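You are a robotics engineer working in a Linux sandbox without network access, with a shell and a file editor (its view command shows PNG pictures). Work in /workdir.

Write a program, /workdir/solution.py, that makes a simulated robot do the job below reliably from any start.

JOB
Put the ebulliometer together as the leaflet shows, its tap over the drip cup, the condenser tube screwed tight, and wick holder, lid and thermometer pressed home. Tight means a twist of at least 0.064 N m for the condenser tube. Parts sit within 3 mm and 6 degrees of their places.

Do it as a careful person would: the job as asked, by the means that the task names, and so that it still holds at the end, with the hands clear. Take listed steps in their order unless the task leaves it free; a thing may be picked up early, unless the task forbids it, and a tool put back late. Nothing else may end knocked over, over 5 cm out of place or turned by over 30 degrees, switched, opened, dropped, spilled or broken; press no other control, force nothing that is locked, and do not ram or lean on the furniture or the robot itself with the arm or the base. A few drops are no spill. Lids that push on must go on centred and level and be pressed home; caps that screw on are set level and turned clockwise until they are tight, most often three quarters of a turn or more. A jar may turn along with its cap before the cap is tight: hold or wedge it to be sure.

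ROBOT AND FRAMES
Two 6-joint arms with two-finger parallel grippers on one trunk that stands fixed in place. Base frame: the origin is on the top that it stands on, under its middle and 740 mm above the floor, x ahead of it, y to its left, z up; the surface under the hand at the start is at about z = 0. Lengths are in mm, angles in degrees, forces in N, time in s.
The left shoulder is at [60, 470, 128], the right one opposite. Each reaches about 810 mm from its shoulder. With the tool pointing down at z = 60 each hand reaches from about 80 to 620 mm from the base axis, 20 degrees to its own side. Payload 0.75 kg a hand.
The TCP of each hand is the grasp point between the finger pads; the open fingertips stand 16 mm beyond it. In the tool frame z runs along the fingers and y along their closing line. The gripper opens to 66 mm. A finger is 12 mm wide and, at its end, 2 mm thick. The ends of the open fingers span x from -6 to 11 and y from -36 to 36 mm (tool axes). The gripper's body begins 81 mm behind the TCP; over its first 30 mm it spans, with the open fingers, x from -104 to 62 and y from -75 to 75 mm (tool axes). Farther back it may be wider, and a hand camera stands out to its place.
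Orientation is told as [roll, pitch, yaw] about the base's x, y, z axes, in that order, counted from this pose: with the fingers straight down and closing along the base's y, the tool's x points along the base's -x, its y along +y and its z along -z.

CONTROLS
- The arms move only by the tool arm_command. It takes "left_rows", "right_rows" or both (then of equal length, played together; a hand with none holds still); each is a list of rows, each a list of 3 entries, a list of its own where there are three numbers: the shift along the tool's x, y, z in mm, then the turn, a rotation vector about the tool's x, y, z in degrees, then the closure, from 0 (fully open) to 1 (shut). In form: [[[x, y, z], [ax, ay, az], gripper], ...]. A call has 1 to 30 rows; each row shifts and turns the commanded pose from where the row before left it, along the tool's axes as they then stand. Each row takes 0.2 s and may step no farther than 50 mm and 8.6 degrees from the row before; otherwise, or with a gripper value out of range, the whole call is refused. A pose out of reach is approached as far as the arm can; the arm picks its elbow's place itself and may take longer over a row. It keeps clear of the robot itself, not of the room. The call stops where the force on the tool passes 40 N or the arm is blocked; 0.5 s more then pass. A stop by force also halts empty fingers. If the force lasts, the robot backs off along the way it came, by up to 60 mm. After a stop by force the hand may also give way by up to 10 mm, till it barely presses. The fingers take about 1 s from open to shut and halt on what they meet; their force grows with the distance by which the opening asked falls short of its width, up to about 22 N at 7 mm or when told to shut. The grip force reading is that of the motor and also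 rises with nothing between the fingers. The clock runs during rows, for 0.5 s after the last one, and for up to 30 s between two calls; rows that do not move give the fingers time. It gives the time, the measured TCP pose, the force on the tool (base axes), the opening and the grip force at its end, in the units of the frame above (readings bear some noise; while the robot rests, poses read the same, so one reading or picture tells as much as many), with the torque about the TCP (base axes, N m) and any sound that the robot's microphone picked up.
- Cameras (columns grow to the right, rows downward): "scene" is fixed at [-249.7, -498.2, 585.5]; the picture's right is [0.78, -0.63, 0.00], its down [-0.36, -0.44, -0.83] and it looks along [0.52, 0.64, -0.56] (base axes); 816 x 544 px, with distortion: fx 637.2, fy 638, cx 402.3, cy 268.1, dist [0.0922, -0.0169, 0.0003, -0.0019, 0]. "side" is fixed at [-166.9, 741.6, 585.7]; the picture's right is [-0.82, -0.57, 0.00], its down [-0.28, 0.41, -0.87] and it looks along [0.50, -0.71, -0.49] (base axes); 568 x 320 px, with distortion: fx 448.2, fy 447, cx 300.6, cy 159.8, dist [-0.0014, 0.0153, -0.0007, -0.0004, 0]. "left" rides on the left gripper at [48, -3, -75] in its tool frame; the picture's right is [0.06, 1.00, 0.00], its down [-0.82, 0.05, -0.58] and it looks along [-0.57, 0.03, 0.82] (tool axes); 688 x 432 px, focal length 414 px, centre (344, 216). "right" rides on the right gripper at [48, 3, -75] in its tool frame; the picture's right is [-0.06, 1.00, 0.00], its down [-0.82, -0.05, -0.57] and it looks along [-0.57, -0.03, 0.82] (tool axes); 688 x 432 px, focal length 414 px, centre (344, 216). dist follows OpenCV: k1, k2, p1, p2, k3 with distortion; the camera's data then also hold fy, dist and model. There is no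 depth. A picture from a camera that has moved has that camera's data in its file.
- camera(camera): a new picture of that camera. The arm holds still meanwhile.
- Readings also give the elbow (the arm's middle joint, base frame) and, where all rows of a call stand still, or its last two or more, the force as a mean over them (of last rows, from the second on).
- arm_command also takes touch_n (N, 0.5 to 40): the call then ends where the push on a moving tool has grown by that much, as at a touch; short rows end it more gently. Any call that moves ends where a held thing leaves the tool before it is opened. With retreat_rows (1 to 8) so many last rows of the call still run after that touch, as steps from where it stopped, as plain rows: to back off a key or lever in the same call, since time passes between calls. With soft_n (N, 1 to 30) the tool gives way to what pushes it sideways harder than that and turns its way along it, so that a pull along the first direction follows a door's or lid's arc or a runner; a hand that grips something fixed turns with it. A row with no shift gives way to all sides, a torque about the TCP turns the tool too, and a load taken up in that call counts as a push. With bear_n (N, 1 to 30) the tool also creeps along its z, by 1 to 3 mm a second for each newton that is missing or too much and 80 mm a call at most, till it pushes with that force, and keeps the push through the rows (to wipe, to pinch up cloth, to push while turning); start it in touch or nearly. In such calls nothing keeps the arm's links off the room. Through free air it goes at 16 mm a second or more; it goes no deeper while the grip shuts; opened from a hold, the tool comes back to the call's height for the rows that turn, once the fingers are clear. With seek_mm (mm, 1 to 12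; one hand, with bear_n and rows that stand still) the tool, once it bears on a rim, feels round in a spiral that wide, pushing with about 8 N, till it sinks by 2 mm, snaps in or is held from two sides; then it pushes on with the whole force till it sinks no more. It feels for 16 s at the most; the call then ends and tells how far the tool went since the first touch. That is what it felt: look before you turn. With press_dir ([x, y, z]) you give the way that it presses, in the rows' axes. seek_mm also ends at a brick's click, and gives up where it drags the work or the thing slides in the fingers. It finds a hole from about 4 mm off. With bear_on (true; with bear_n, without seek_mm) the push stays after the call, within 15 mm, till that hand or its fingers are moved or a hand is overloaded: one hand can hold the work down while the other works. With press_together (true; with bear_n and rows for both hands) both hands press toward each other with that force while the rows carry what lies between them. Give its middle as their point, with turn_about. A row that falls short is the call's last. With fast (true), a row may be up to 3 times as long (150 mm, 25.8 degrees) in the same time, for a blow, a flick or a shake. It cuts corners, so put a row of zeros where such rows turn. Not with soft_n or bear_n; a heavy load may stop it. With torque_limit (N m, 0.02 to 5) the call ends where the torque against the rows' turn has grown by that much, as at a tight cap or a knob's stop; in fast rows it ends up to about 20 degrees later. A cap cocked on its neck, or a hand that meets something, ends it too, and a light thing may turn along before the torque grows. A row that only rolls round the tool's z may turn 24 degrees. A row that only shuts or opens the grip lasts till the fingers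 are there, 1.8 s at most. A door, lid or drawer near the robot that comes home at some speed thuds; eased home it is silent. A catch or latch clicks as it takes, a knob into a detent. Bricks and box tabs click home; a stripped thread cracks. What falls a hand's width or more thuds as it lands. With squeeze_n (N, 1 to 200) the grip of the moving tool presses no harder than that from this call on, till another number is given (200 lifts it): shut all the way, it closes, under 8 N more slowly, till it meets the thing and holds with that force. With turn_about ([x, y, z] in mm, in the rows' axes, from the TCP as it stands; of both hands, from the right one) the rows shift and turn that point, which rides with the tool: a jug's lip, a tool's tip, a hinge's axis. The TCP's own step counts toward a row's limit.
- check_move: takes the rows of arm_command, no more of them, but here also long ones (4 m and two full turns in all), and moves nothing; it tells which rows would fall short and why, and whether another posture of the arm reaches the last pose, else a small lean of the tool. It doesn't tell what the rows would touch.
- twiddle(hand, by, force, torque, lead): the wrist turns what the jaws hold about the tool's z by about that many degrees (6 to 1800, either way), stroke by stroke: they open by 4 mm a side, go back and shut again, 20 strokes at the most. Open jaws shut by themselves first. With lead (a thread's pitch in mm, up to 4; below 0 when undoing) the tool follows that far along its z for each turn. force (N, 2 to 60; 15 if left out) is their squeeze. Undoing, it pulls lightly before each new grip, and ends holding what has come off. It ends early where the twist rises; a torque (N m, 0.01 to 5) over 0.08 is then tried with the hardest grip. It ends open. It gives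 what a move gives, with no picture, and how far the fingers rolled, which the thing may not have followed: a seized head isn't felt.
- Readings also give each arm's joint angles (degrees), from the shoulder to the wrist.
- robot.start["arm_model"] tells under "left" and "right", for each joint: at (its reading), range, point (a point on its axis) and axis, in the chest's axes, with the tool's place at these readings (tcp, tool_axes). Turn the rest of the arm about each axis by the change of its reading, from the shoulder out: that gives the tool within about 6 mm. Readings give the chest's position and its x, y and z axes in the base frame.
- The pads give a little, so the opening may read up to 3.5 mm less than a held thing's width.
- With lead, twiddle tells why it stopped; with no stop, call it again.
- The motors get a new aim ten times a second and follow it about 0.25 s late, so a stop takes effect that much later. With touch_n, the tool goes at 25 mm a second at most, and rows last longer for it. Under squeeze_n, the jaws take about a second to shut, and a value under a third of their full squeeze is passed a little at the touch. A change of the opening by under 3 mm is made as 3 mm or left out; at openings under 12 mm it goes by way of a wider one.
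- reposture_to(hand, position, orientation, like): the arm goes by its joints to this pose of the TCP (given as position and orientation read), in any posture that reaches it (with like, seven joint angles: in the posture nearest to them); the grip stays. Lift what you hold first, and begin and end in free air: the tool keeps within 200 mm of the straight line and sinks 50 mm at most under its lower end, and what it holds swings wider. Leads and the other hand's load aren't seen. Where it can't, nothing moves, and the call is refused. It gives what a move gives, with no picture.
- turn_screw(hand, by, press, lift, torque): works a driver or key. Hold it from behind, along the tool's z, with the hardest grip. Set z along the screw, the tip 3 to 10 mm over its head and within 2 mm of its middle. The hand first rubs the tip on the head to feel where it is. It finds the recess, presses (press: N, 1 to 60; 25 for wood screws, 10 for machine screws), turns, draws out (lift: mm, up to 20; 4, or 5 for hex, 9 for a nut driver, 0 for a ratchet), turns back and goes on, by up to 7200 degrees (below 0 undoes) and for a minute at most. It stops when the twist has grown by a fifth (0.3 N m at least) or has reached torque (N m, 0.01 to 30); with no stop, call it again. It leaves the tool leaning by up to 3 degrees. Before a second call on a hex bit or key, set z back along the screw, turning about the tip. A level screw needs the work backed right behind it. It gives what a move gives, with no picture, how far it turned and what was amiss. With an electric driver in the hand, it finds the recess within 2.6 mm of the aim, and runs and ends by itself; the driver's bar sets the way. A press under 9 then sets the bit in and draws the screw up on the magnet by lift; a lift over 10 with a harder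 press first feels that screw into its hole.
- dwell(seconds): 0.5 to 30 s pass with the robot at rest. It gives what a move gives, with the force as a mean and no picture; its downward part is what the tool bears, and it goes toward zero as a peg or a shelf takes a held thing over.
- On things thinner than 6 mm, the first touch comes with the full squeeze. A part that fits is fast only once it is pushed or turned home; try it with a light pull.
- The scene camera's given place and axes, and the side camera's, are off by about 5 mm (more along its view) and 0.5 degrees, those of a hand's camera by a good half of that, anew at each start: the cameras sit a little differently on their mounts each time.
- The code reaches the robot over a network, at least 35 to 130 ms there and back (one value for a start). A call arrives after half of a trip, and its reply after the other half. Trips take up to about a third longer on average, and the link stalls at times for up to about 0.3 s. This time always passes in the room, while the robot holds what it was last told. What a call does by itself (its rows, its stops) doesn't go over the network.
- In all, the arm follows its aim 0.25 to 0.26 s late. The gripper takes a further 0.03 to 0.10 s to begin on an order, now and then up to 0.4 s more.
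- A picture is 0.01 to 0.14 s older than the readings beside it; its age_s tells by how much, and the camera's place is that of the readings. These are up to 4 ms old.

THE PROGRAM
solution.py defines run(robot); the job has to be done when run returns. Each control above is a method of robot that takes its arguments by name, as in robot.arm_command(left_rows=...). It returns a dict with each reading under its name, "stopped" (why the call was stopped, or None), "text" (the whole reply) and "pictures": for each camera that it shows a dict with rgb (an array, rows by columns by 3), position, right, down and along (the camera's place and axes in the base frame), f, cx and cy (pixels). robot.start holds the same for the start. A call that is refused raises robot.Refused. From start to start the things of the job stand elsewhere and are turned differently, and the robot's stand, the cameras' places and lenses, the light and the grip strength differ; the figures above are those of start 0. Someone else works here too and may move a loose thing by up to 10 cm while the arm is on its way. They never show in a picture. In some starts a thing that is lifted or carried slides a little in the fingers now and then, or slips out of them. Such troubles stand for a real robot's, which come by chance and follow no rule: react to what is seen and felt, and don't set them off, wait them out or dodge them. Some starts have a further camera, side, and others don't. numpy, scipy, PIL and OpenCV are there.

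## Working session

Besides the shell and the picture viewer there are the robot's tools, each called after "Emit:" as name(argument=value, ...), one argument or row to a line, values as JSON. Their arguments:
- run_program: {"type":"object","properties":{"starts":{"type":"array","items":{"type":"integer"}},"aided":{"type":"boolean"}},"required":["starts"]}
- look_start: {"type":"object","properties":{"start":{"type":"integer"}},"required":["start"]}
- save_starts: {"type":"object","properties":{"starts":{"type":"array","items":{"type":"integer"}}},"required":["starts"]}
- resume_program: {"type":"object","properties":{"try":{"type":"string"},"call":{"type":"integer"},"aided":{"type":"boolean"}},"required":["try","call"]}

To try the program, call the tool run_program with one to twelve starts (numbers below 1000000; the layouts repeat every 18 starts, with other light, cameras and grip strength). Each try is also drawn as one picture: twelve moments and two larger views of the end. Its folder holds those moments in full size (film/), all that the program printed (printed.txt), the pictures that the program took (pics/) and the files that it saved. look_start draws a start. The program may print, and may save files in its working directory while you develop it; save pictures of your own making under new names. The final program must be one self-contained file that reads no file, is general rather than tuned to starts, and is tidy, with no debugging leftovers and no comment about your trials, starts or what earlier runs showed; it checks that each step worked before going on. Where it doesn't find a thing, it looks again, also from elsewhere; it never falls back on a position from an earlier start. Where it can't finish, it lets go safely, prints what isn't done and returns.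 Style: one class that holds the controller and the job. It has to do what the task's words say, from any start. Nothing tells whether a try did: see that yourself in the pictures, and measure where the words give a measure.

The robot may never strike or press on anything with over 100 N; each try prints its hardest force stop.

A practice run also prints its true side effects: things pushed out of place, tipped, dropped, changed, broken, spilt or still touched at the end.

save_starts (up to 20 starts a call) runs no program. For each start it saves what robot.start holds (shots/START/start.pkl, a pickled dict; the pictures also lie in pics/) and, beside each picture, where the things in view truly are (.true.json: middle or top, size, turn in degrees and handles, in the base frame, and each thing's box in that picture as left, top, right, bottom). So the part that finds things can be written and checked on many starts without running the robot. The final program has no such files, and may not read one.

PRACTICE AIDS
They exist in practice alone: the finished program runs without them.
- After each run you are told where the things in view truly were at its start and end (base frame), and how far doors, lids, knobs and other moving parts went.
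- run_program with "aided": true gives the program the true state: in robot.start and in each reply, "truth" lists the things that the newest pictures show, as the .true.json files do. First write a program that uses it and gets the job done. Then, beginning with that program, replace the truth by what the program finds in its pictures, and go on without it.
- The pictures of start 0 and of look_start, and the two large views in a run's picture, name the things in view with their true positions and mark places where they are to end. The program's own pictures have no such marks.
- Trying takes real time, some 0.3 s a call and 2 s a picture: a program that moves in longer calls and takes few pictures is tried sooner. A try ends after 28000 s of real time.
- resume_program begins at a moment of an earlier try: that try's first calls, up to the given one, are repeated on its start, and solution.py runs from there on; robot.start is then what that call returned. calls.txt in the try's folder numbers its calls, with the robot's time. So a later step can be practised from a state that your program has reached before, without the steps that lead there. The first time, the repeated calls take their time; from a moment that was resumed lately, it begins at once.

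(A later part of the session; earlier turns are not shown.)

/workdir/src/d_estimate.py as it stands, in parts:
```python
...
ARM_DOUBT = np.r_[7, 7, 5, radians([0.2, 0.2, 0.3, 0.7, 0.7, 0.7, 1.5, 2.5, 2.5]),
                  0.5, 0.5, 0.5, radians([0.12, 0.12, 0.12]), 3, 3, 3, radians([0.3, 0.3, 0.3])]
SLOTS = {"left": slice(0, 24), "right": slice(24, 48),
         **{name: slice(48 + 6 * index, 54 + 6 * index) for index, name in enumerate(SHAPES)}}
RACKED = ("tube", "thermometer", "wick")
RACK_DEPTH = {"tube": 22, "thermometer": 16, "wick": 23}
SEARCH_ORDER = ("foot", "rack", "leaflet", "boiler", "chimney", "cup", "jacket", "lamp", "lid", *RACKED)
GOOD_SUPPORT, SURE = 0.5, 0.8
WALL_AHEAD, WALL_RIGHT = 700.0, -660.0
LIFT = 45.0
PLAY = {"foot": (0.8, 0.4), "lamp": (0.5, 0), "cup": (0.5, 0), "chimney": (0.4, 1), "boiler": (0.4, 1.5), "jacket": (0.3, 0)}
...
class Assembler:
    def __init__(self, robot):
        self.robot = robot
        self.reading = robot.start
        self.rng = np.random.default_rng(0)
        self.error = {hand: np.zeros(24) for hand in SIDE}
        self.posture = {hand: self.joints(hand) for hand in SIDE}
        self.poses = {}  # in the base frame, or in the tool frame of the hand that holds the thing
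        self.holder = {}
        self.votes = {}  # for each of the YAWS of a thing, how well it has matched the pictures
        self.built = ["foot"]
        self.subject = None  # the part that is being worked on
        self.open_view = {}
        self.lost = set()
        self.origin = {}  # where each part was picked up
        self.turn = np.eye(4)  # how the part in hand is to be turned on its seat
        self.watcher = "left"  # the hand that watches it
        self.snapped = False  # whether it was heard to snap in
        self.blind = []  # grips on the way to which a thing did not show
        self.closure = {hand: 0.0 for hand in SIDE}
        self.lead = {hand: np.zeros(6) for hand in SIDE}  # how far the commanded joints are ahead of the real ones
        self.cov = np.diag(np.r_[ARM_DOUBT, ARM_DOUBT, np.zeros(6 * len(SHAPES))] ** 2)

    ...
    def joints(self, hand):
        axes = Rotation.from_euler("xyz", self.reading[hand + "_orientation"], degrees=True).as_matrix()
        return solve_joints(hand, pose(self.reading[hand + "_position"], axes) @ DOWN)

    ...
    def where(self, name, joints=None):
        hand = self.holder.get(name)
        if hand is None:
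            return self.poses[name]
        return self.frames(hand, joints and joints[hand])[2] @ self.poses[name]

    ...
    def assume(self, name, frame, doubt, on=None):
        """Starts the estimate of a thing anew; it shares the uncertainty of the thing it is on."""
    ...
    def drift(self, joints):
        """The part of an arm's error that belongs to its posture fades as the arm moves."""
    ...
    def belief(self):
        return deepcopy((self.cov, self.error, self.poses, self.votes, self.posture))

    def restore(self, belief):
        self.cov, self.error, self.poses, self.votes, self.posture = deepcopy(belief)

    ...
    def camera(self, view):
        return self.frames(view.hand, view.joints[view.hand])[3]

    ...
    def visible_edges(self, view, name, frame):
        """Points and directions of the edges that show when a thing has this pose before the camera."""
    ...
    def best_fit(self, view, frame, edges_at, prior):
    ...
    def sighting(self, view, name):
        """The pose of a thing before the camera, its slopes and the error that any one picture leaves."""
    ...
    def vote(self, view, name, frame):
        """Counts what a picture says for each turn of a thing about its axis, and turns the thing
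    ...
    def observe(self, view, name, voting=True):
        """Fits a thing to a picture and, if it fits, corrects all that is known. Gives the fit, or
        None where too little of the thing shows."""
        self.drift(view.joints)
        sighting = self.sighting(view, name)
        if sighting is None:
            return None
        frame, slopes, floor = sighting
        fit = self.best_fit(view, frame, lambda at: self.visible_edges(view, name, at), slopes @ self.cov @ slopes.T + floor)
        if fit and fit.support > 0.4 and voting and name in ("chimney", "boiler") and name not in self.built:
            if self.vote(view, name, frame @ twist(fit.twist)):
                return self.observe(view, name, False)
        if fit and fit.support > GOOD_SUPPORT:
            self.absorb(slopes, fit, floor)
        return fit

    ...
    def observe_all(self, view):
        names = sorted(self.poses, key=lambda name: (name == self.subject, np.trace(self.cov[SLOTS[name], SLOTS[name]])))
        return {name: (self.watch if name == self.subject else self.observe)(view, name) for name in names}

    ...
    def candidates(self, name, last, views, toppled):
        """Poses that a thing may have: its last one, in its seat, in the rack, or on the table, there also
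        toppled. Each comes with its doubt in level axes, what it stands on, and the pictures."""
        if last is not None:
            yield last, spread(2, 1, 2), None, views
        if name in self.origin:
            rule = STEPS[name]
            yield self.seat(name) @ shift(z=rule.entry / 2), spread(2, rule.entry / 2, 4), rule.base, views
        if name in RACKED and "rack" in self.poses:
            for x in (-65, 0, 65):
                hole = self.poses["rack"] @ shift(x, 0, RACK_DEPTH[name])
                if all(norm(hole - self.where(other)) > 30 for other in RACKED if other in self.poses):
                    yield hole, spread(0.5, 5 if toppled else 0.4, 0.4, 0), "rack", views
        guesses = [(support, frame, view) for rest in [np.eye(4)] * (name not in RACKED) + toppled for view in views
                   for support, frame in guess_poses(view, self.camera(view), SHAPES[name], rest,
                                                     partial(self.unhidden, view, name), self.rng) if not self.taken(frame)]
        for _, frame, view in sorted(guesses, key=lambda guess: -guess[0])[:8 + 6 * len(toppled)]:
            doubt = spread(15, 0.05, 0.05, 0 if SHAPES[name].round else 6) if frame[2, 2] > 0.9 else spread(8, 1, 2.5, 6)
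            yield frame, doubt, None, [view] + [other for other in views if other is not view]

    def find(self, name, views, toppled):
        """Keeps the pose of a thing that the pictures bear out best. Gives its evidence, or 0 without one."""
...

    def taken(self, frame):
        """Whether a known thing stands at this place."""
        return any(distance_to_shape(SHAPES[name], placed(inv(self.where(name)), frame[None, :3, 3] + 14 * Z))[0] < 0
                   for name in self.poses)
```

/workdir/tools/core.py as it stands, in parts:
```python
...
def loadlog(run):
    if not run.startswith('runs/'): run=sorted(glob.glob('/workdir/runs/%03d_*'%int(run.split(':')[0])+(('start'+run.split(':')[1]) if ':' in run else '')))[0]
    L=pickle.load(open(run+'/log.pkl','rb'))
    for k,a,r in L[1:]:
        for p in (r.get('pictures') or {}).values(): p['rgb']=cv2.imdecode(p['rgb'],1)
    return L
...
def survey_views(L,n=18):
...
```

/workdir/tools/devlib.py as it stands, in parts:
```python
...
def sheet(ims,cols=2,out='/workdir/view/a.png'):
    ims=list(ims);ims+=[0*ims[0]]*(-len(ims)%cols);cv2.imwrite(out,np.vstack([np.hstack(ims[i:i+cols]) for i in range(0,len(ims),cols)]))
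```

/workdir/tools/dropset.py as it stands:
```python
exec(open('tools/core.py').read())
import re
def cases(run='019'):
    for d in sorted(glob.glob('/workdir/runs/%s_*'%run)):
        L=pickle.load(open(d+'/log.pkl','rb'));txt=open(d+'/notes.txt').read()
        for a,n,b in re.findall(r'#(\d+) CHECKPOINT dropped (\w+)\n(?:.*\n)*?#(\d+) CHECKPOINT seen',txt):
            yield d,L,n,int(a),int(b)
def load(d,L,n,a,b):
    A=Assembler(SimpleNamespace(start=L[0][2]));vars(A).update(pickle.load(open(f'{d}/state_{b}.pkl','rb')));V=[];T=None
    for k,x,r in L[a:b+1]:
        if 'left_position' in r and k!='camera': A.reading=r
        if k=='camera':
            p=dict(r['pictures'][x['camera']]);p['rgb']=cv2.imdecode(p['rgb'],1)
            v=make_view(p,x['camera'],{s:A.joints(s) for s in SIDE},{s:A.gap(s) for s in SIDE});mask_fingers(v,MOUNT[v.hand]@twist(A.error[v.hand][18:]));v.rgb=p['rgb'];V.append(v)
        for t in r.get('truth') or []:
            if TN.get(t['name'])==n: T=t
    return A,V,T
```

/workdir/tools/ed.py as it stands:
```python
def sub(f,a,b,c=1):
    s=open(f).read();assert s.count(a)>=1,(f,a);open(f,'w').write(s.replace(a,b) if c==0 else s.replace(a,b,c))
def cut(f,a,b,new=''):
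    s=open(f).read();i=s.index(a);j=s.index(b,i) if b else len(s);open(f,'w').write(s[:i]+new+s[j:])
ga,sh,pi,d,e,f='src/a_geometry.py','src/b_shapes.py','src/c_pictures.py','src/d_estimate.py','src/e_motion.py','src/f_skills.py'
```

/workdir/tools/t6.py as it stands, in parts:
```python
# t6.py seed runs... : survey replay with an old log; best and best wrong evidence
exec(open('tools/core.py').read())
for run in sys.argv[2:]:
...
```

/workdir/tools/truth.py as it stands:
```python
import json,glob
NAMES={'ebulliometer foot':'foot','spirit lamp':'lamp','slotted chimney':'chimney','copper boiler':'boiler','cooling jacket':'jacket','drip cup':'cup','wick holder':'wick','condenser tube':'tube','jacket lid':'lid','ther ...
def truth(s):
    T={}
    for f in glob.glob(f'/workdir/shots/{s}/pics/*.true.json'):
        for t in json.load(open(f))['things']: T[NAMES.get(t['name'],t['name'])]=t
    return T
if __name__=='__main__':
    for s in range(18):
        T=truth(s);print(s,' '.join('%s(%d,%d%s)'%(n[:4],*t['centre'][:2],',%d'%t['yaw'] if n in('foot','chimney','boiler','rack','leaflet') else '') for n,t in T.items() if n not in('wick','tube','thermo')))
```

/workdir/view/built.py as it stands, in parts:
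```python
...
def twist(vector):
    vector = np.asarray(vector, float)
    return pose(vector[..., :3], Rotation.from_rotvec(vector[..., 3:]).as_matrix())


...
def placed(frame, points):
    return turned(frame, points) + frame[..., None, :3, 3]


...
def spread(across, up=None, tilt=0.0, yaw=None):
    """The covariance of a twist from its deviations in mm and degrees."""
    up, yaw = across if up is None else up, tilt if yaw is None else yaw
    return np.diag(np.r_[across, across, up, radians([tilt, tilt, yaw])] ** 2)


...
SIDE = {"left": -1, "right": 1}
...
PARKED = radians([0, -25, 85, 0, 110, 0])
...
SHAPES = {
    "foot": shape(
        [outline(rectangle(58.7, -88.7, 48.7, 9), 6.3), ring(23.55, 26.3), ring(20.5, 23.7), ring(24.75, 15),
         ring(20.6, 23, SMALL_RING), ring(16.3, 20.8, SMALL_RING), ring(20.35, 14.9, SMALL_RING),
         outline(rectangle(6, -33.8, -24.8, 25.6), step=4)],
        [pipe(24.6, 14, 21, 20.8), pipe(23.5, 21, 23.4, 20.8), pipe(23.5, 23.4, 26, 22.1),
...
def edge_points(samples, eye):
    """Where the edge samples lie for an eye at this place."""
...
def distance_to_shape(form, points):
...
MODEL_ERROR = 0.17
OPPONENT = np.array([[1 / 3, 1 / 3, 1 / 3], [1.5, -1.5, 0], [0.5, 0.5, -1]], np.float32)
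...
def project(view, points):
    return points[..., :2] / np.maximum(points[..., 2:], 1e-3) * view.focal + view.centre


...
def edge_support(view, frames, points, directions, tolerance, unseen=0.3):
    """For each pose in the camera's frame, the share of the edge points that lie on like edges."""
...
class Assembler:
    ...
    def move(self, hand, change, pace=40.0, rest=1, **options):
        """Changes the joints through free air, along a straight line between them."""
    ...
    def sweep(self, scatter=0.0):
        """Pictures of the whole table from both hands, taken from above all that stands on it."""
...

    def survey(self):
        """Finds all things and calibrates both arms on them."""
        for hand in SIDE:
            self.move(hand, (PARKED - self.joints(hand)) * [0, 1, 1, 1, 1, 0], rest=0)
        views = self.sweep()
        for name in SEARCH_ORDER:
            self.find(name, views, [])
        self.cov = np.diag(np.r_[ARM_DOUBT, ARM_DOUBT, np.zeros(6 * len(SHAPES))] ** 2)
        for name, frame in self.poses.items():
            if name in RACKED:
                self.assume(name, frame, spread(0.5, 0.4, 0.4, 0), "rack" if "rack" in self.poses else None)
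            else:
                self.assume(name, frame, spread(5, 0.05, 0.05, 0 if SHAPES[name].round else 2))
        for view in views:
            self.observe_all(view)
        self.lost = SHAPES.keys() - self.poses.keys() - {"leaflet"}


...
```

```bash
cd /workdir && cat view/o1.txt view/o2.txt; for s in 67 68 75; do echo == $s; awk '/forced boiler/{p=1} p' runs/022_start$s/notes.txt | grep -v " view " | cut -c1-190; done
```

```text
22:66 foo3.9x8 rac3.1x3 lea2.8x2(1.5) boi2.6x8 chi2.6x7 cup2.9x7 jac2.3x7 lam1.9x8 lid3.3x8 tub1.1 the1.6 wic1.2 97s 
22:62 foo4.3x6(0.6) rac3.4x6 lea3.4x3 boi2.3x8 chi2.0x5 cup2.1x6 jac1.3x4 lam1.7x8 lid3.0x7 tub0.9 the1.5 wic1.4 84s 
22:63 foo4.1x8 rac3.6x8 lea3.4x4 boi2.1x8 chi2.7x7 cup1.9x4(0.3) jac1.6x5 lam0.8x3 lid2.3x6 tub1.1 the1.5 wic1.3 103s 
22:64 foo4.0x7(0.7) rac3.5x5 lea3.6x2 boi2.0x8 chi2.4x7 cup2.1x7 jac2.1x6 lam1.2x5 lid4.4x8 tub1.1 the2.3 wic1.4 109s 
22:65 foo4.2x8 rac3.7x4 lea2.5x4(0.7) boi2.3x7 chi2.9x8 cup3.1x4 jac2.0x4 lam0.8x5 lid2.3x5 tub0.8 the1.7 wic1.0 99s 
22:67 foo3.5x8 rac3.6x3 lea3.3x4(1.0) boi2.0x8 chi2.4x7 cup1.6x5 jac2.1x4 lam0.9x6 lid3.7x7 tub1.7 the1.6 wic1.5 94s 
22:68 foo4.4x8 rac3.3x3 lea3.0x3(1.3) boi2.2x8 chi1.8x5 cup1.9x5 jac0.6x2 lam1.6x7 lid2.4x5 tub1.6 the1.4 wic1.8 82s 
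22:69 foo3.5x6 rac3.1x2 lea3.4x3(1.4) boi1.6x8 chi1.4x5 cup2.4x5 jac1.3x4 lam0.3x5 lid2.2x4 tub0.6 the1.1 wic1.2 79s 
22:70 foo4.1x8 rac2.9x5 lea2.9x4(0.9) boi1.5x6 chi3.0x8 cup2.9x6 jac1.6x5 lam1.4x7 lid4.2x8 tub1.1 the1.6 wic1.4 93s 
22:75 foo2.5x6 rac3.9x3 lea3.9x3(0.2) boi2.1x7 chi2.4x5 cup1.8x3 jac1.4x6 lam1.7x8 lid3.8x7 tub1.4 the1.7 wic1.8 86s 
22:76 foo4.2x6(0.6) rac3.5x4 lea3.5x4 boi1.3x5 chi2.0x6(0.2) cup1.3x4 jac1.4x4 lam1.3x6 lid2.9x7 tub1.4 the2.0 wic1.5 69s 
22:77 foo3.3x6 rac3.5x5 lea2.9x6(0.3) boi1.6x7 chi2.6x8 cup2.2x5 jac2.6x6 lam1.6x6 lid2.2x3 tub1.0 the1.8 wic1.2 92s 
== 67
#788 1610s forced boiler w[-0.9  0.1 -0.6] a[-0.  -0.3  2.2] sd 0.72 T[ 0.2 -0.3 -0.1] tilt 0 yaw 3
#797 1630s tap boiler w[-0.9 -0.1 -0.4] a[-0.2 -0.2  2.7] sd 0.46 T[ 0.2 -0.3 -0.1] tilt 0 yaw 3 [-1.2, 1.91, 7.99]
#814 1653s back boiler w[-1.1  0.  -0.4] a[-0.1 -0.2  2.6] sd 0.62 T[ 0.2 -0.3 -0.1] tilt 0 yaw 3 [-1.29, 2.08, 7.73] F[ 2.5 -4.7 -0.6] gap 57.7
#816 1656s back boiler w[-0.8  1.  -0.3] a[ 0.1 -0.2 -4.1] sd 0.69 T[-0.3  0.7 -0.1] tilt 0 yaw -3 [0.3, 1.83, 0.45] F[-4.9  9.1  3. ] gap 57.7
#818 1660s back boiler w[-0.7  0.8 -0.3] a[ 0.1 -0.1 -3.9] sd 0.69 T[-0.3  0.7 -0.1] tilt 0 yaw -3 [0.13, 1.84, 0.68] F[-4.5  7.8  2.5] gap 57.7
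#820 1662s back boiler w[-0.6  0.8 -0.3] a[ 0.1 -0.3 -4.7] sd 0.70 T[-0.3 -0.  -0.1] tilt 0 yaw -4 [0.11, 1.62, -0.43] F[-4.3  7.1  3. ] gap 57.7
#826 1670s tap boiler w[ 0.1  1.1 -0.3] a[-0.  -0.2 -8. ] sd 0.69 T[ 1.   0.8 -0.1] tilt 0 yaw -7 [0.66, 0.86, -3.75]
#826 1670s TROUBLE  the tap is not over the middle of the cup
#835 1686s tap boiler w[ 0.4  0.9 -0.2] a[-0.2 -0.1 -7.4] sd 0.46 T[ 1.   0.8 -0.1] tilt 0 yaw -7 [0.64, 0.64, -3.36]
#835 CHECKPOINT ['foot', 'lamp', 'cup', 'wick', 'chimney', 'boiler', 'tube', 'jacket', 'lid', 'thermometer']
== 68
#751 1469s forced boiler w[-0.8 -0.  -0.2] a[-0.8 -0.  -5. ] sd 0.78 T[-0.8  1.1 -0.1] tilt 0 yaw -6
#760 1486s tap boiler w[-0.9  0.5 -0.3] a[-0.5  0.1 -5.9] sd 0.46 T[-0.8  1.1 -0.1] tilt 0 yaw -6 [0.81, -2.29, -8.36]
#778 1507s back boiler w[-0.9  0.3 -0.3] a[-0.5  0.1 -3.8] sd 0.68 T[-0.8  1.1 -0.1] tilt 0 yaw -6 [0.57, -2.14, -6.95] F[ 2.1  5.  -0.6] gap 57.8
#780 1511s back boiler w[-1.3 -1.1 -0.3] a[-0.6  0.3 -1.5] sd 0.79 T[-1.   1.  -0.1] tilt 0 yaw -3 [1.87, -0.59, -0.57] F[0.7 7.7 0.2] gap 57.8
#782 1514s back boiler w[-1.1 -0.7 -0.3] a[-0.4  0.3 -2.5] sd 0.78 T[-0.7  1.  -0.1] tilt 0 yaw -2 [1.97, -0.58, -1.82] F[-0.2  8.3 -0.4] gap 57.8
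#784 1518s back boiler w[-0.5 -0.6 -0.2] a[-0.3  0.3 -1. ] sd 0.79 T[-1.1  0.  -0.1] tilt 0 yaw 0 [1.22, -0.32, 0.05] F[1.5 7.4 1.1] gap 57.8
#790 1527s tap boiler w[-0.2 -1.1 -0.1] a[-0.3  0.2  4.5] sd 0.84 T[-0.6 -0.8 -0.1] tilt 0 yaw 4 [0.85, 0.5, 6.48]
#790 1527s TROUBLE  the tap is not over the middle of the cup
#798 1544s tap boiler w[-0.3 -1.3 -0.1] a[-0.1  0.1  4.4] sd 0.46 T[-0.6 -0.8 -0.1] tilt 0 yaw 4 [1.05, 1.35, 6.5]
#812 1564s back boiler w[-0.2 -0.9 -0.3] a[-0.1  0.1  3.9] sd 0.67 T[-0.6  1.2 -0.1] tilt 0 yaw 4 [0.86, 0.53, 5.99] F[-2.  -5.8  1.2] gap 58.1
#814 1569s back boiler w[ 0.8  0.9 -0.4] a[-0.2  0.3  1.9] sd 0.77 T[ 0.9  2.  -0.1] tilt 0 yaw 1 [0.1, -1.41, 1.65] F[-1.1 -7.   1.6] gap 58.1
#816 1573s back boiler w[ 0.8  0.7 -0.3] a[-0.2  0.1 -1.5] sd 0.80 T[ 1.3  2.  -0.1] tilt 0 yaw -1 [0.19, -1.32, -1.74] F[-0.4 -5.8  0.9] gap 58.1
#818 1577s back boiler w[ 0.7  1.  -0.2] a[-0.3  0.   1.4] sd 0.79 T[ 0.9  2.  -0.1] tilt 0 yaw 1 [0.27, -1.68, 1.55] F[ 2.2  8.6 -1.9] gap 58.1
#824 1586s tap boiler w[ 0.8 -1.1 -0.3] a[-0.4  0.1  0.1] sd 0.79 T[ 0.3  0.  -0.1] tilt 0 yaw -1 [-0.0, -0.0, 0.26]
#824 CHECKPOINT ['foot', 'lamp', 'cup', 'wick', 'chimney', 'boiler', 'tube', 'jacket', 'lid', 'thermometer']
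== 75
#668 1353s forced boiler w[ 1.1  0.4 -0.2] a[-0.3 -0.  -4.9] sd 0.77 T[ 1.6 -0.2 -0.1] tilt 0 yaw -6
#678 1371s tap boiler w[ 1.   0.4 -0.1] a[-0.2  0.  -6.9] sd 0.46 T[ 1.6 -0.2 -0.1] tilt 0 yaw -6 [0.69, -1.19, -8.66]
#693 1395s back boiler w[ 0.7 -0.  -0.1] a[-0.2  0.  -5.1] sd 0.65 T[ 0.6 -1.2 -0.1] tilt 0 yaw -6 [0.39, -2.39, -8.05] F[-1.2  5.9  1.6] gap 57.5
#695 1399s back boiler w[-1.2 -0.5 -0.1] a[-0.4  0.2  0.6] sd 0.76 T[ 0.5 -1.3 -0.1] tilt 0 yaw -1 [-2.29, -1.31, 0.41] F[ 3.1 -9.9 -1. ] gap 57.4
#697 1403s back boiler w[-0.7 -0.   0. ] a[-0.5 -0.1  0.2] sd 0.76 T[ 0.5 -2.3 -0.1] tilt 0 yaw -1 [-1.66, -0.87, -0.05] F[  1.4 -11.4  -2. ] gap 57.4
#699 1406s back boiler w[-0.3  0.4 -0.5] a[-0.6  0.   2.3] sd 0.76 T[ 0.5 -1.3 -0.1] tilt 0 yaw -1 [-0.96, -1.07, 2.24] F[  1.6 -12.6  -2.2] gap 57.4
#705 1414s tap boiler w[ 0.4  1.9 -0.6] a[-0.5 -0.2 -1.2] sd 0.78 T[ 0.5  0.3 -0.1] tilt 0 yaw -3 [2.58, 1.0, -3.68]
#705 1414s TROUBLE  the tap is not over the middle of the cup
#715 1433s tap boiler w[ 1.   1.3 -0.3] a[-0.2 -0.1 -2.9] sd 0.46 T[ 0.5  0.3 -0.1] tilt 0 yaw -3 [2.64, 0.86, -4.27]
#730 1454s back boiler w[ 1.   0.8 -0.3] a[-0.2 -0.1 -2.5] sd 0.66 T[ 1.5 -0.7 -0.1] tilt 0 yaw -3 [2.49, 0.39, -4.69] F[-1.9  8.4  1.5] gap 57.5
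#732 1457s back boiler w[ 0.7 -1.1 -0.3] a[-0.2 -0.  -1. ] sd 0.75 T[ 1.5 -1.3 -0.1] tilt 0 yaw -3 [-0.22, -1.95, 0.04] F[ 2.6 -9.9 -0.8] gap 57.5
#734 1461s back boiler w[ 0.8 -0.2 -0.2] a[-0.4 -0.1 -1.1] sd 0.77 T[ 1.5 -1.3 -0.1] tilt 0 yaw -3 [0.26, -1.34, 0.4] F[  3.6 -11.8  -2. ] gap 57.5
#736 1464s back boiler w[ 0.9  1.2 -0.4] a[-0.3 -0.2 -1.8] sd 0.77 T[ 1.5  0.7 -0.1] tilt 0 yaw -3 [1.25, -0.25, -0.25] F[-0.1 -5.2 -1.5] gap 57.5
#742 1472s tap boiler w[ 0.6  1.2 -0.4] a[-0.5 -0.1 -1.4] sd 0.77 T[ 1.5  0.7 -0.1] tilt 0 yaw -3 [0.99, -0.17, 0.09]
#742 CHECKPOINT ['foot', 'lamp', 'cup', 'wick', 'chimney', 'boiler', 'tube', 'jacket', 'lid', 'thermometer']
```

```bash
cd /workdir && export OMP_NUM_THREADS=1 && python3 - <<'EOF'
exec(open('tools/ed.py').read())
sub(d,'''        guesses = [(support, frame, view) for rest''','''        guesses = [(support, frame, view) for rest''')
EOF
cat > tools/t9.py <<'EOF'
# t9.py runs... : survey with true poses as start; per-view supports and per-edge support of some parts
exec(open('tools/core.py').read())
import collections
OUT=[]
for run in sys.argv[2:]:
    L=loadlog(run);A,V,T=survey_views(L,24)
    for n in SEARCH_ORDER:
        if n in T: A.assume(n,T[n],spread(1,0.05,0.05,0 if SHAPES[n].round else 1))
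    for v in V: A.observe_all(v)
    for v in V:
        A.drift(v.joints)
        for n in A.poses:
            s=A.sighting(v,n)
            if not s: continue
            frame,slopes,floor=s;fit=A.best_fit(v,frame,lambda at:A.visible_edges(v,n,at),slopes@A.cov@slopes.T+floor)
            if not fit: continue
            F=frame@twist(fit.twist);form=SHAPES[n];eye=inv(F)[:3,3];allp=edge_points(form.samples,eye);P,D=A.visible_edges(v,n,F)
            if len(P)<14: continue
            idx=[int(np.argmin(norm(allp-p,axis=1))) for p in P];lab=np.concatenate([[i]*len(e) for i,e in enumerate(form.edges)])[idx]
            blur=MODEL_ERROR*v.focal/placed(F,P)[:,2].mean();sup=edge_support(v,F,P[:,None],D[:,None],np.hypot(1.15,blur))
            OUT.append((run,n,norm(F[:3,3]),fit.support,fit.count,lab,sup))
pickle.dump(OUT,open('view/t9_%s.pkl'%sys.argv[1],'wb'))
EOF
(python3 tools/t9.py a 22:66 22:62 22:63 22:64 22:65 22:67 22:68 22:69 22:70 22:75 22:76 22:77 & python3 tools/t9.py b 21:51 21:52 21:53 21:54 21:55 21:56 21:57 21:58 21:59 21:60 21:61; wait)
python3 - <<'EOF'
import pickle,numpy as np
O=pickle.load(open('view/t9_a.pkl','rb'))+pickle.load(open('view/t9_b.pkl','rb'))
for n in ['lamp','jacket','cup','tube','wick','thermometer','boiler','lid','chimney']:
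    o=[x for x in O if x[1]==n];lab=np.concatenate([x[5] for x in o]);sup=np.concatenate([x[6] for x in o])
    print(n,'by distance',' '.join('%d:%.2f(%d)'%(a,np.mean([x[3] for x in o if a<=x[2]<b]),sum(a<=x[2]<b for x in o)) for a,b in[(0,400),(400,500),(500,600),(600,700),(700,900)] if any(a<=x[2]<b for x in o)))
    print('   edges',' '.join('%d:%.2f/%.0f'%(i,sup[lab==i].mean(),(lab==i).sum()/len(o)) for i in np.unique(lab)))
for r in ['22:69','22:63','22:65']: print(r,[(int(x[2]),round(x[3],2),x[4]) for x in O if x[0]==r and x[1]=='lamp'])
print([(int(x[2]),round(x[3],2),x[4]) for x in O if x[0]=='22:68' and x[1]=='jacket'])
EOF
```

```text
lamp by distance 0:0.71(29) 400:0.68(105) 500:0.69(33) 600:0.66(13) 700:0.58(10)
   edges 0:0.75/26 1:0.73/23 2:0.57/11 3:0.65/19 4:0.72/16 5:0.73/14 6:0.66/17 7:0.55/8 8:0.54/8
jacket by distance 0:0.78(28) 400:0.73(96) 500:0.71(36) 600:0.75(16) 700:0.61(4)
   edges 0:0.74/27 1:0.87/24 2:0.73/17 4:0.61/28
cup by distance 0:0.90(33) 400:0.83(82) 500:0.76(27) 600:0.73(28) 700:0.73(4)
   edges 0:0.83/27 1:0.88/25 2:0.70/13 3:0.76/13
tube by distance 0:0.69(49) 400:0.67(59) 500:0.66(37) 600:0.63(18) 700:0.59(16)
   edges 0:0.64/20 1:0.60/8 2:0.65/13 3:0.55/11 4:0.53/10 7:0.81/7 8:0.74/33
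wick by distance 0:0.77(39) 400:0.72(75) 500:0.66(56) 600:0.57(11) 700:0.52(8)
   edges 0:0.86/19 1:0.66/20 2:0.49/6 3:0.52/13 4:0.75/9 7:0.78/7 8:0.66/5
thermometer by distance 0:0.76(67) 400:0.75(45) 500:0.69(31) 600:0.67(23) 700:0.66(23)
   edges 0:0.60/16 1:0.42/14 2:0.87/9 3:0.60/7 5:0.93/9 6:0.81/52
boiler by distance 0:0.76(32) 400:0.74(90) 500:0.72(63) 600:0.73(28) 700:0.62(17)
   edges 0:0.84/28 1:0.66/29 2:0.73/21 3:0.87/6 4:0.78/22 5:0.71/0 6:0.77/16 7:0.65/13 8:0.71/9 9:0.62/14 10:0.52/12 11:0.65/9 12:0.67/7 13:0.63/10 14:0.67/10 15:0.80/10
lid by distance 0:0.89(27) 400:0.91(107) 500:0.89(25) 600:0.88(27) 700:0.81(2)
   edges 0:0.89/31 1:0.89/15 2:0.94/17 3:0.80/0 4:0.91/8
chimney by distance 0:0.83(40) 400:0.84(96) 500:0.80(31) 600:0.79(26) 700:0.72(3)
   edges 0:0.90/19 1:0.79/31 2:0.76/8 3:0.89/28 4:0.76/29 5:0.82/12 6:0.81/13 7:0.79/9 8:0.82/10
22:69 [(425, np.float64(0.47), 178), (399, np.float64(0.46), 184), (497, np.float64(0.53), 37), (385, np.float64(0.53), 181), (416, np.float64(0.44), 178), (474, np.float64(0.73), 160), (423, np.float64(0.52), 28)]
22:63 [(380, np.float64(0.89), 32), (389, np.float64(0.66), 182), (401, np.float64(0.66), 184), (427, np.float64(0.77), 183)]
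22:65 [(424, np.float64(0.32), 46), (536, np.float64(0.66), 162), (469, np.float64(0.61), 174), (387, np.float64(0.74), 178), (390, np.float64(0.73), 184), (788, np.float64(0.62), 158), (764, np.float64(0.44), 133)]
[(446, np.float64(0.79), 34), (386, np.float64(0.67), 117), (416, np.float64(0.5), 20), (433, np.float64(0.72), 118)]
```

```bash
cd /workdir && export OMP_NUM_THREADS=1 && cat > tools/t10.py <<'EOF'
exec(open('tools/core.py').read())
ims=[]
for run,n in [('22:69','lamp'),('22:65','lamp')]:
    L=loadlog(run);A,V,T=survey_views(L,24);row=[[],[]]
    for m in SEARCH_ORDER:
        if m in T: A.assume(m,T[m],spread(1,0.05,0.05,0 if SHAPES[m].round else 1))
    for v in V: A.observe_all(v)
    for v in V:
        f=A.observe(v,n)
        if f and f.count>100 and len(row[0])<4:
            rgb=(v.colour@inv(OPPONENT.T)).clip(0,255);p=placed(inv(A.camera(v))@A.poses[n],SHAPES[n].centre[None])[0];u=project(v,p);size=300;sc=size/(70*v.focal/p[2])
            M=np.array([[-sc,0,size/2+sc*u[0]],[0,-sc,size/2+sc*u[1]]]);im=cv2.warpAffine(rgb[...,::-1].astype(np.uint8),M,(size,size),flags=cv2.INTER_CUBIC);o=im.copy()
            for q in v.edge_pixels[norm(v.edge_pixels-u,axis=1)<60]: cv2.circle(o,tuple(np.rint(M@[*q,1]).astype(int)),1,(0,0,255),-1)
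            F=inv(A.camera(v))@A.poses[n]
            for q in project(v,placed(F,A.visible_edges(v,n,F)[0])): cv2.circle(o,tuple(np.rint(M@[*q,1]).astype(int)),1,(255,0,0),-1)
            cv2.putText(im,'%.2f'%f.support,(3,14),0,.45,(0,255,255),1);row[0].append(im);row[1].append(o)
    ims+=row[0]+[0*im]*(4-len(row[0]))+row[1]+[0*im]*(4-len(row[0]))
    for h in SIDE:
        r=[x for k,a,x in L if k=='camera' and a['camera']==h][5]['pictures'][h]['rgb'].astype(np.float32)
        s=np.log(cv2.GaussianBlur(r,(0,0),1.0)+24)@OPPONENT.T;dx,dy=cv2.Sobel(s,-1,1,0,scale=1/8),cv2.Sobel(s,-1,0,1,scale=1/8);xx,xy,yy=(dx*dx).sum(2),(dx*dy).sum(2),(dy*dy).sum(2)
        print(run,h,'3*median %.4f'%(3*np.median(np.sqrt((xx+yy+np.hypot(xx-yy,2*xy))/2))))
sheet(ims,4)
EOF
python3 tools/t10.py
```

```text
22:69 left 3*median 0.0276
22:69 right 3*median 0.0217
22:65 left 3*median 0.0368
22:65 right 3*median 0.0218
```

View /workdir/view/a.png

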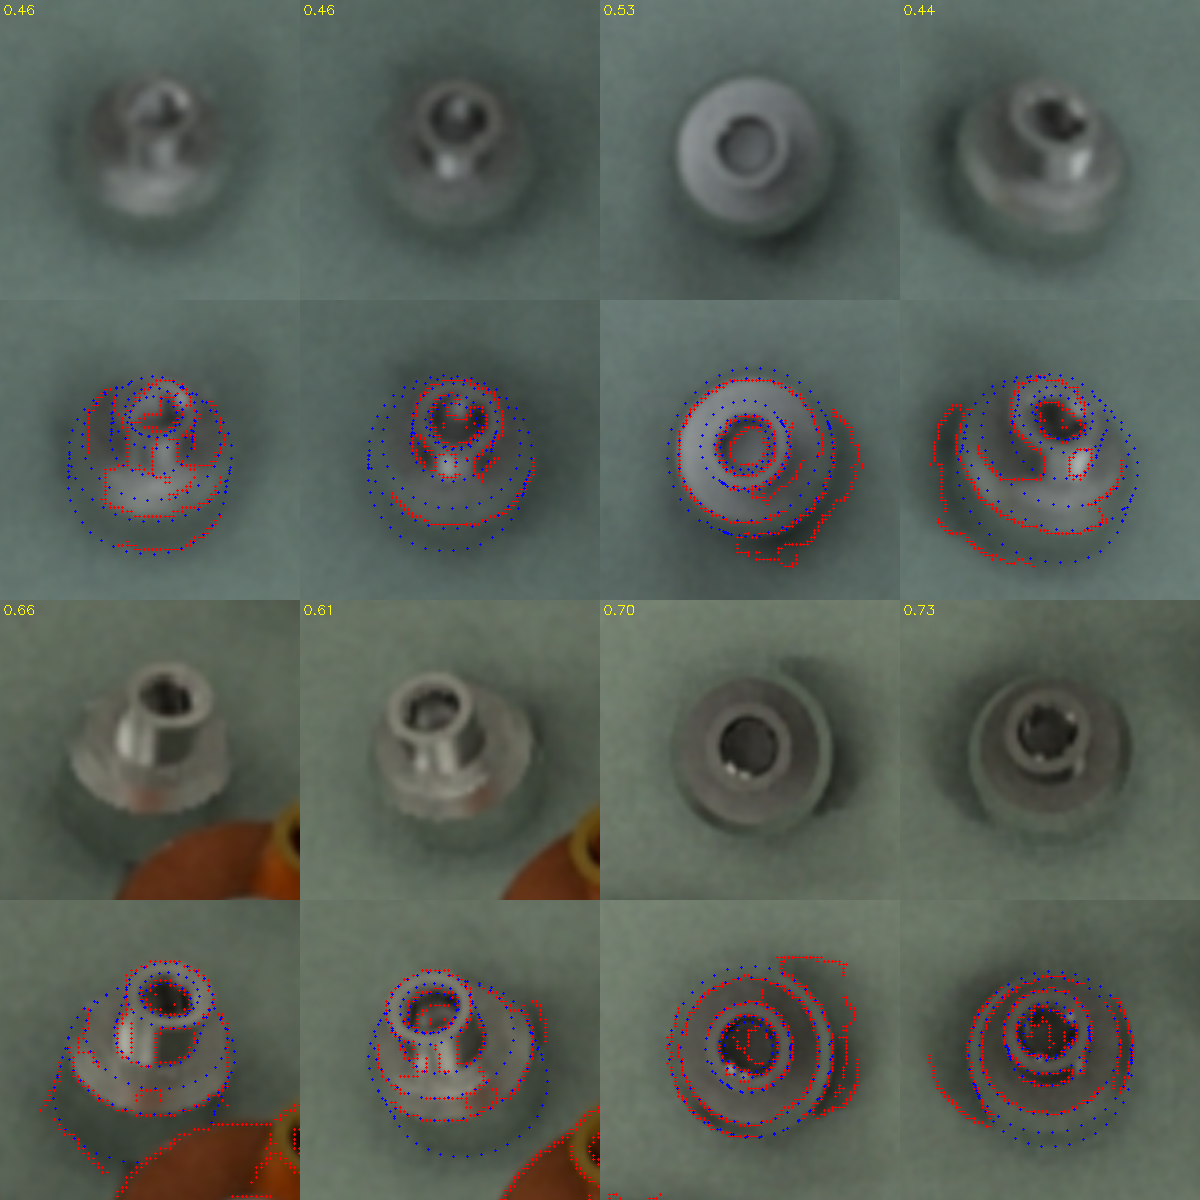

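```bash
cd /workdir && export OMP_NUM_THREADS=1 && python3 - <<'EOF'
exec(open('tools/ed.py').read())
sub(d,'"cup", "jacket", "lamp", "lid", *RACKED)','"lid", "cup", "jacket", "lamp", *RACKED)')
sub(d,'''GOOD_SUPPORT, SURE = 0.5, 0.8
''','''GOOD_SUPPORT, SURE = 0.5, 0.8
FAINT = {"lamp": 0.82, "jacket": 0.92, "tube": 0.92, "thermometer": 0.9}  # these show fewer of their edges
''')
sub(d,'''        if fit and fit.support > 0.4 and voting and name in ("chimney", "boiler") and name not in self.built:
            if self.vote(view, name, frame @ twist(fit.twist)):
                return self.observe(view, name, False)
        if fit and fit.support > GOOD_SUPPORT:
''','''        if fit is None:
            return None
        fit.support /= FAINT.get(name, 1)
        if fit.support > 0.4 and voting and name in ("chimney", "boiler") and name not in self.built:
            if self.vote(view, name, frame @ twist(fit.twist)):
                return self.observe(view, name, False)
        if fit.support > GOOD_SUPPORT:
''')
sub(d,'''partial(self.unhidden, view, name), self.rng) if not self.taken(frame)]
''','''partial(self.unhidden, view, name), self.rng)
                   if self.is_plausible(name, frame)]
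''')
cut(d,'    def taken(self, frame):',None,'''    def is_plausible(self, name, frame):
        """A thing does not stand where another one does, and the leaflet faces the robot."""
        if name == "leaflet" and frame[:3, 1] @ frame[:3, 3] < 0:
            return False
        return all(distance_to_shape(SHAPES[other], placed(inv(self.where(other)), frame[None, :3, 3] + 14 * Z))[0] > 0
                   for other in self.poses)

''')
cut(e,'    def survey(self):',None,'''    def recognise(self, views):
        """Finds all things afresh in these pictures, and calibrates both arms on them."""
        self.poses, self.cov = {}, START_DOUBT.copy()
        for name in SEARCH_ORDER:
            self.find(name, views, [])
        self.cov = START_DOUBT.copy()
        for name, frame in self.poses.items():
            if name in RACKED:
                self.assume(name, frame, spread(0.5, 0.4, 0.4, 0), "rack" if "rack" in self.poses else None)
            else:
                self.assume(name, frame, spread(5, 0.05, 0.05, 0 if SHAPES[name].round else 2))
        for view in views:
            self.observe_all(view)

    def survey(self):
        """Lifts the hands and looks over the table, again from other places while something is missing."""
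        for hand in SIDE:
            self.move(hand, (PARKED - self.joints(hand)) * [0, 1, 1, 1, 1, 0], rest=0)
        views = []
        for scatter in (0, 1, 1):
            if len(self.poses) < len(SHAPES):
                views += self.sweep(scatter)
                self.recognise(views)
        self.lost = SHAPES.keys() - self.poses.keys() - {"leaflet"}
''')
sub(d,'self.cov = np.diag(np.r_[ARM_DOUBT, ARM_DOUBT, np.zeros(6 * len(SHAPES))] ** 2)','self.cov = START_DOUBT.copy()')
sub(d,'''SLOTS = {"left"''','''START_DOUBT = np.diag(np.r_[ARM_DOUBT, ARM_DOUBT, np.zeros(6 * len(SHAPES))] ** 2)
SLOTS = {"left"''')
EOF
cat tools/t7.py; (timeout 560 python3 tools/t6.py 1 22:66 22:69 22:63 21:57 21:51 > view/o1.txt &  timeout 560 python3 tools/t6.py 1 22:68 22:65 22:67 21:52 21:58 > view/o2.txt; wait); cat view/o1.txt view/o2.txt
```

```text
exec(open('tools/dropset.py').read())
part=int(sys.argv[1]);only=sys.argv[2:]
for i,(d,L,n,a,b) in enumerate(cases()):
    if i%2!=part or (only and n not in only): continue
    A,V,T=load(d,L,n,a,b);t0=time.time();A.origin={};ok=A.most=A.find(n,V,TOPPLED[n]);s='%s %s z%d tilt %d: '%(d[-2:].strip('t'),n,T['centre'][2],T['tilt'])
    mid=np.array([[0,-17*(n=='boiler'),SHAPES[n].height/2]])
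    near=[(k,g[0]) for k,g in enumerate(A.guesses) if norm(placed(g[1],mid)[0]-T['centre'])<14 and abs(np.degrees(np.arccos(g[1][2,2]))-T['tilt'])<10][:2] if hasattr(A,'guesses') else []
    if ok: w=A.where(n);s+='miss %.0f tilt %.0f ev %.2f'%(norm(placed(w,mid)[0]-T['centre']),np.degrees(np.arccos(w[2,2].clip(-1,1))),A.most)
    else: s+='NONE'
    print(s,'| guesses',np.round(near,2).tolist(),'%d views %.0fs'%(len(V),time.time()-t0),flush=True)
22:66 foo3.9x7(0.3) rac3.1x3 lea2.9x3(1.5) boi2.6x7 chi2.6x7 lid3.3x8 cup3.0x7 jac3.0x7 lam3.4x8 tub1.6 the2.0 wic1.2 88s 
22:69 foo3.5x6 rac3.2x3 lea3.3x5(0.6) boi1.6x7 chi1.5x5 lid2.2x4 cup2.4x4 jac1.6x4 lam0.9x5 tub0.9 the1.8 wic1.3 79s 
22:63 foo4.1x6(0.4) rac3.7x6 lea3.4x5 boi2.1x8 chi2.7x7 lid2.4x5 cup1.8x4 jac2.0x5 lam1.3x3 tub1.5 the2.0 wic1.3 90s 
21:57 foo2.4x6 rac3.7x4 lea4.0x6 WRONG 13/1 boi2.1x6 chi2.3x5 lid3.8x7 cup2.0x3 jac2.3x6 lam2.9x8 tub2.1 the2.5 wic1.8 68s 
21:51 foo4.2x7 rac3.4x2 lea3.3x5(0.5) boi2.3x8 chi1.8x5 lid2.2x4 cup3.3x6 jac2.0x4 lam2.0x5 tub1.3 the2.0 wic1.8 82s 
22:68 foo4.4x8 rac3.3x5 lea3.0x6 boi2.2x7 chi1.8x5 lid2.4x6 cup1.9x5 jac0.8x2 lam2.9x7 tub2.0 the2.0 wic1.8 77s 
22:65 foo4.2x7(0.7) rac3.7x3 lea2.5x6(0.7) boi2.3x7 chi2.9x7 lid2.3x5 cup3.1x5 jac2.6x4 lam1.7x6(0.2) tub1.1 the2.6 wic0.9 97s 
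22:67 foo3.5x8 rac3.7x4 lea3.3x5(1.0) boi2.0x7 chi2.5x7 lid3.7x6 cup1.6x5 jac2.6x4 lam1.8x6 tub2.3 the2.2 wic1.6 84s 
21:52 foo3.9x8 rac3.2x5 lea2.8x2 boi1.4x6 chi2.9x8 lid4.1x8 cup2.6x5 jac2.5x4 lam2.6x7 tub1.3 the2.1 wic1.2 78s 
21:58 foo4.0x6(0.5) rac3.9x8 lea3.6x5 boi1.3x6 chi1.9x4 lid2.8x5(0.4) cup1.2x4 jac1.6x3 lam2.9x7 tub1.7 the3.0 wic1.5 61s 
```

```bash
cd /workdir && export OMP_NUM_THREADS=1 && python3 - <<'EOF'
exec(open('tools/ed.py').read())
sub(d,'[:8 + 6 * len(toppled)]','[:12 + 5 * len(toppled)]')
EOF
cat > tools/t11.py <<'EOF'
exec(open('tools/core.py').read())
for run in sys.argv[1:]:
    L=loadlog(run);A,V,T=survey_views(L,24)
    for n in('foot','rack'): A.find(n,V,[])
    E=A.evidence;B=A.belief()
    for seed in range(2):
        out=[]
        def evidence(n,v):
            e=E(n,v);d=inv(T[n])@A.poses[n];out.append('%.1f[%.0f %.0f y%.0f]'%(e,*d[:2,3],np.degrees(np.arctan2(d[1,0],d[0,0]))) if norm(d[:3,3])>25 else 'OK%.1f'%e);return e
        A.evidence=evidence;A.restore(B);A.find('leaflet',V,[]);print(run,' '.join(out),flush=True)
EOF
(python3 tools/t11.py 22:66 22:68 22:70 21:52 > view/o1.txt & python3 tools/t11.py 22:67 22:69 22:62 22:64 > view/o2.txt; wait); cat view/o1.txt view/o2.txt
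```

```text
22:66 OK2.9 OK2.8 OK2.8 -0.3[308 68 y29] 1.5[85 6 y-0] OK2.8 1.5[84 7 y0] OK2.8 -0.2[-401 -595 y-5] 0.0[-343 -600 y-5] OK2.9 -0.2[-419 -593 y-5]
22:66 OK2.9 -0.4[305 66 y29] OK2.8 OK2.8 OK2.8 OK2.8 OK2.7 -0.5[624 -188 y8] OK2.9 -0.1[-389 -596 y-5] -0.2[-412 -594 y-5] -0.1[-434 -591 y-6]
22:68 OK3.0 OK3.0 OK3.0 OK3.1 -0.2[247 5 y-1] OK3.0 0.0[185 -657 y-5] -0.1[217 -659 y-5] 0.0[150 -655 y-5] OK3.0 OK3.1 0.0[-377 -607 y-6]
22:68 OK3.0 OK3.0 OK3.1 OK3.0 0.6[93 7 y-0] OK3.0 OK3.0 0.0[144 -654 y-6] OK3.1 -0.1[-265 -617 y-5] 0.0[114 -651 y-5] -0.1[-241 -619 y-6]
22:70 OK2.8 OK2.8 -0.4[342 108 y36] -0.4[361 122 y36] OK2.8 -0.2[-338 88 y-32] -0.2[-360 102 y-32] -0.3[278 134 y52] OK2.9 0.3[87 0 y0] 0.7[-88 -0 y-0] -0.3[193 130 y-61]
22:70 OK2.9 -0.4[360 122 y36] -0.4[344 110 y36] OK2.9 OK2.8 -0.5[-361 102 y-32] OK2.8 -0.5[-346 93 y-32] -0.1[283 140 y52] 0.3[86 1 y0] OK2.8 OK2.8
21:52 -0.4[334 99 y35] -0.3[350 111 y36] OK2.8 OK2.8 -0.4[-354 104 y-32] -0.0[294 147 y52] -0.2[-371 115 y-32] OK2.8 -0.3[193 131 y-61] -0.3[-311 76 y-32] 0.3[88 2 y0] -0.1[279 132 y52]
21:52 OK2.8 OK2.8 -0.4[350 111 y36] -0.4[334 99 y35] -0.3[193 130 y-61] OK2.8 -0.4[-342 96 y-32] OK2.8 OK2.8 0.0[293 146 y52] 0.0[-287 -614 y1] 0.3[87 2 y0]
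22:67 OK3.2 OK3.3 -0.2[372 133 y36] 1.0[82 4 y-1] 0.0[405 159 y35] OK3.3 1.2[-92 4 y1] 0.9[77 4 y-1] 0.7[-797 -425 y99] OK3.3 0.7[-800 -438 y100] OK3.3
22:67 OK3.3 -0.3[332 104 y36] OK3.3 -0.2[367 129 y36] OK3.2 OK3.3 OK3.3 0.9[82 3 y-1] 0.7[-797 -425 y100] 1.1[-92 4 y1] 0.8[-802 -435 y100] 0.8[-802 -385 y100]
22:69 OK3.3 OK3.3 OK3.4 -0.3[311 113 y41] OK3.3 0.6[-663 -311 y94] 0.6[-665 -291 y94] 0.5[-660 -385 y95] 0.5[-661 -361 y95] OK3.3 0.0[773 72 y26] OK3.3
22:69 -0.3[313 114 y41] OK3.3 OK3.3 OK3.3 -0.3[294 98 y41] 0.3[-683 -97 y95] 0.5[-665 -301 y94] -0.2[766 77 y25] 0.2[-680 -153 y95] -0.3[731 61 y25] 0.6[-666 -289 y94] 0.5[-661 -358 y95]
22:62 OK3.4 OK3.4 -0.5[182 112 y36] OK3.5 OK3.4 OK3.4 -0.2[-448 184 y-36] OK3.4 0.0[-415 160 y-36] -0.1[-310 169 y-54] -0.2[-316 178 y-51] -0.1[298 110 y43]
22:62 OK3.4 -0.2[371 88 y28] -0.2[386 96 y28] OK3.5 OK3.4 OK3.5 0.0[315 123 y43] -0.0[319 126 y43] -0.4[113 152 y55] OK3.4 0.7[89 -1 y1] -0.2[-323 189 y-51]
22:64 OK3.6 OK3.6 OK3.6 -0.2[337 101 y37] -0.2[-373 77 y-25] -0.4[353 113 y37] -0.4[-125 141 y-38] -0.4[293 155 y55] -0.3[302 164 y55] -0.3[316 182 y56] -0.3[307 32 y-88] OK3.6
22:64 OK3.6 OK3.6 -0.3[-28 176 y-45] OK3.6 -0.3[-118 136 y-38] -0.4[344 106 y37] -0.3[293 155 y55] -0.2[382 134 y37] -0.4[301 164 y55] 0.0[-320 111 y-40] -0.4[268 127 y54] -0.3[-38 186 y-56]
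```

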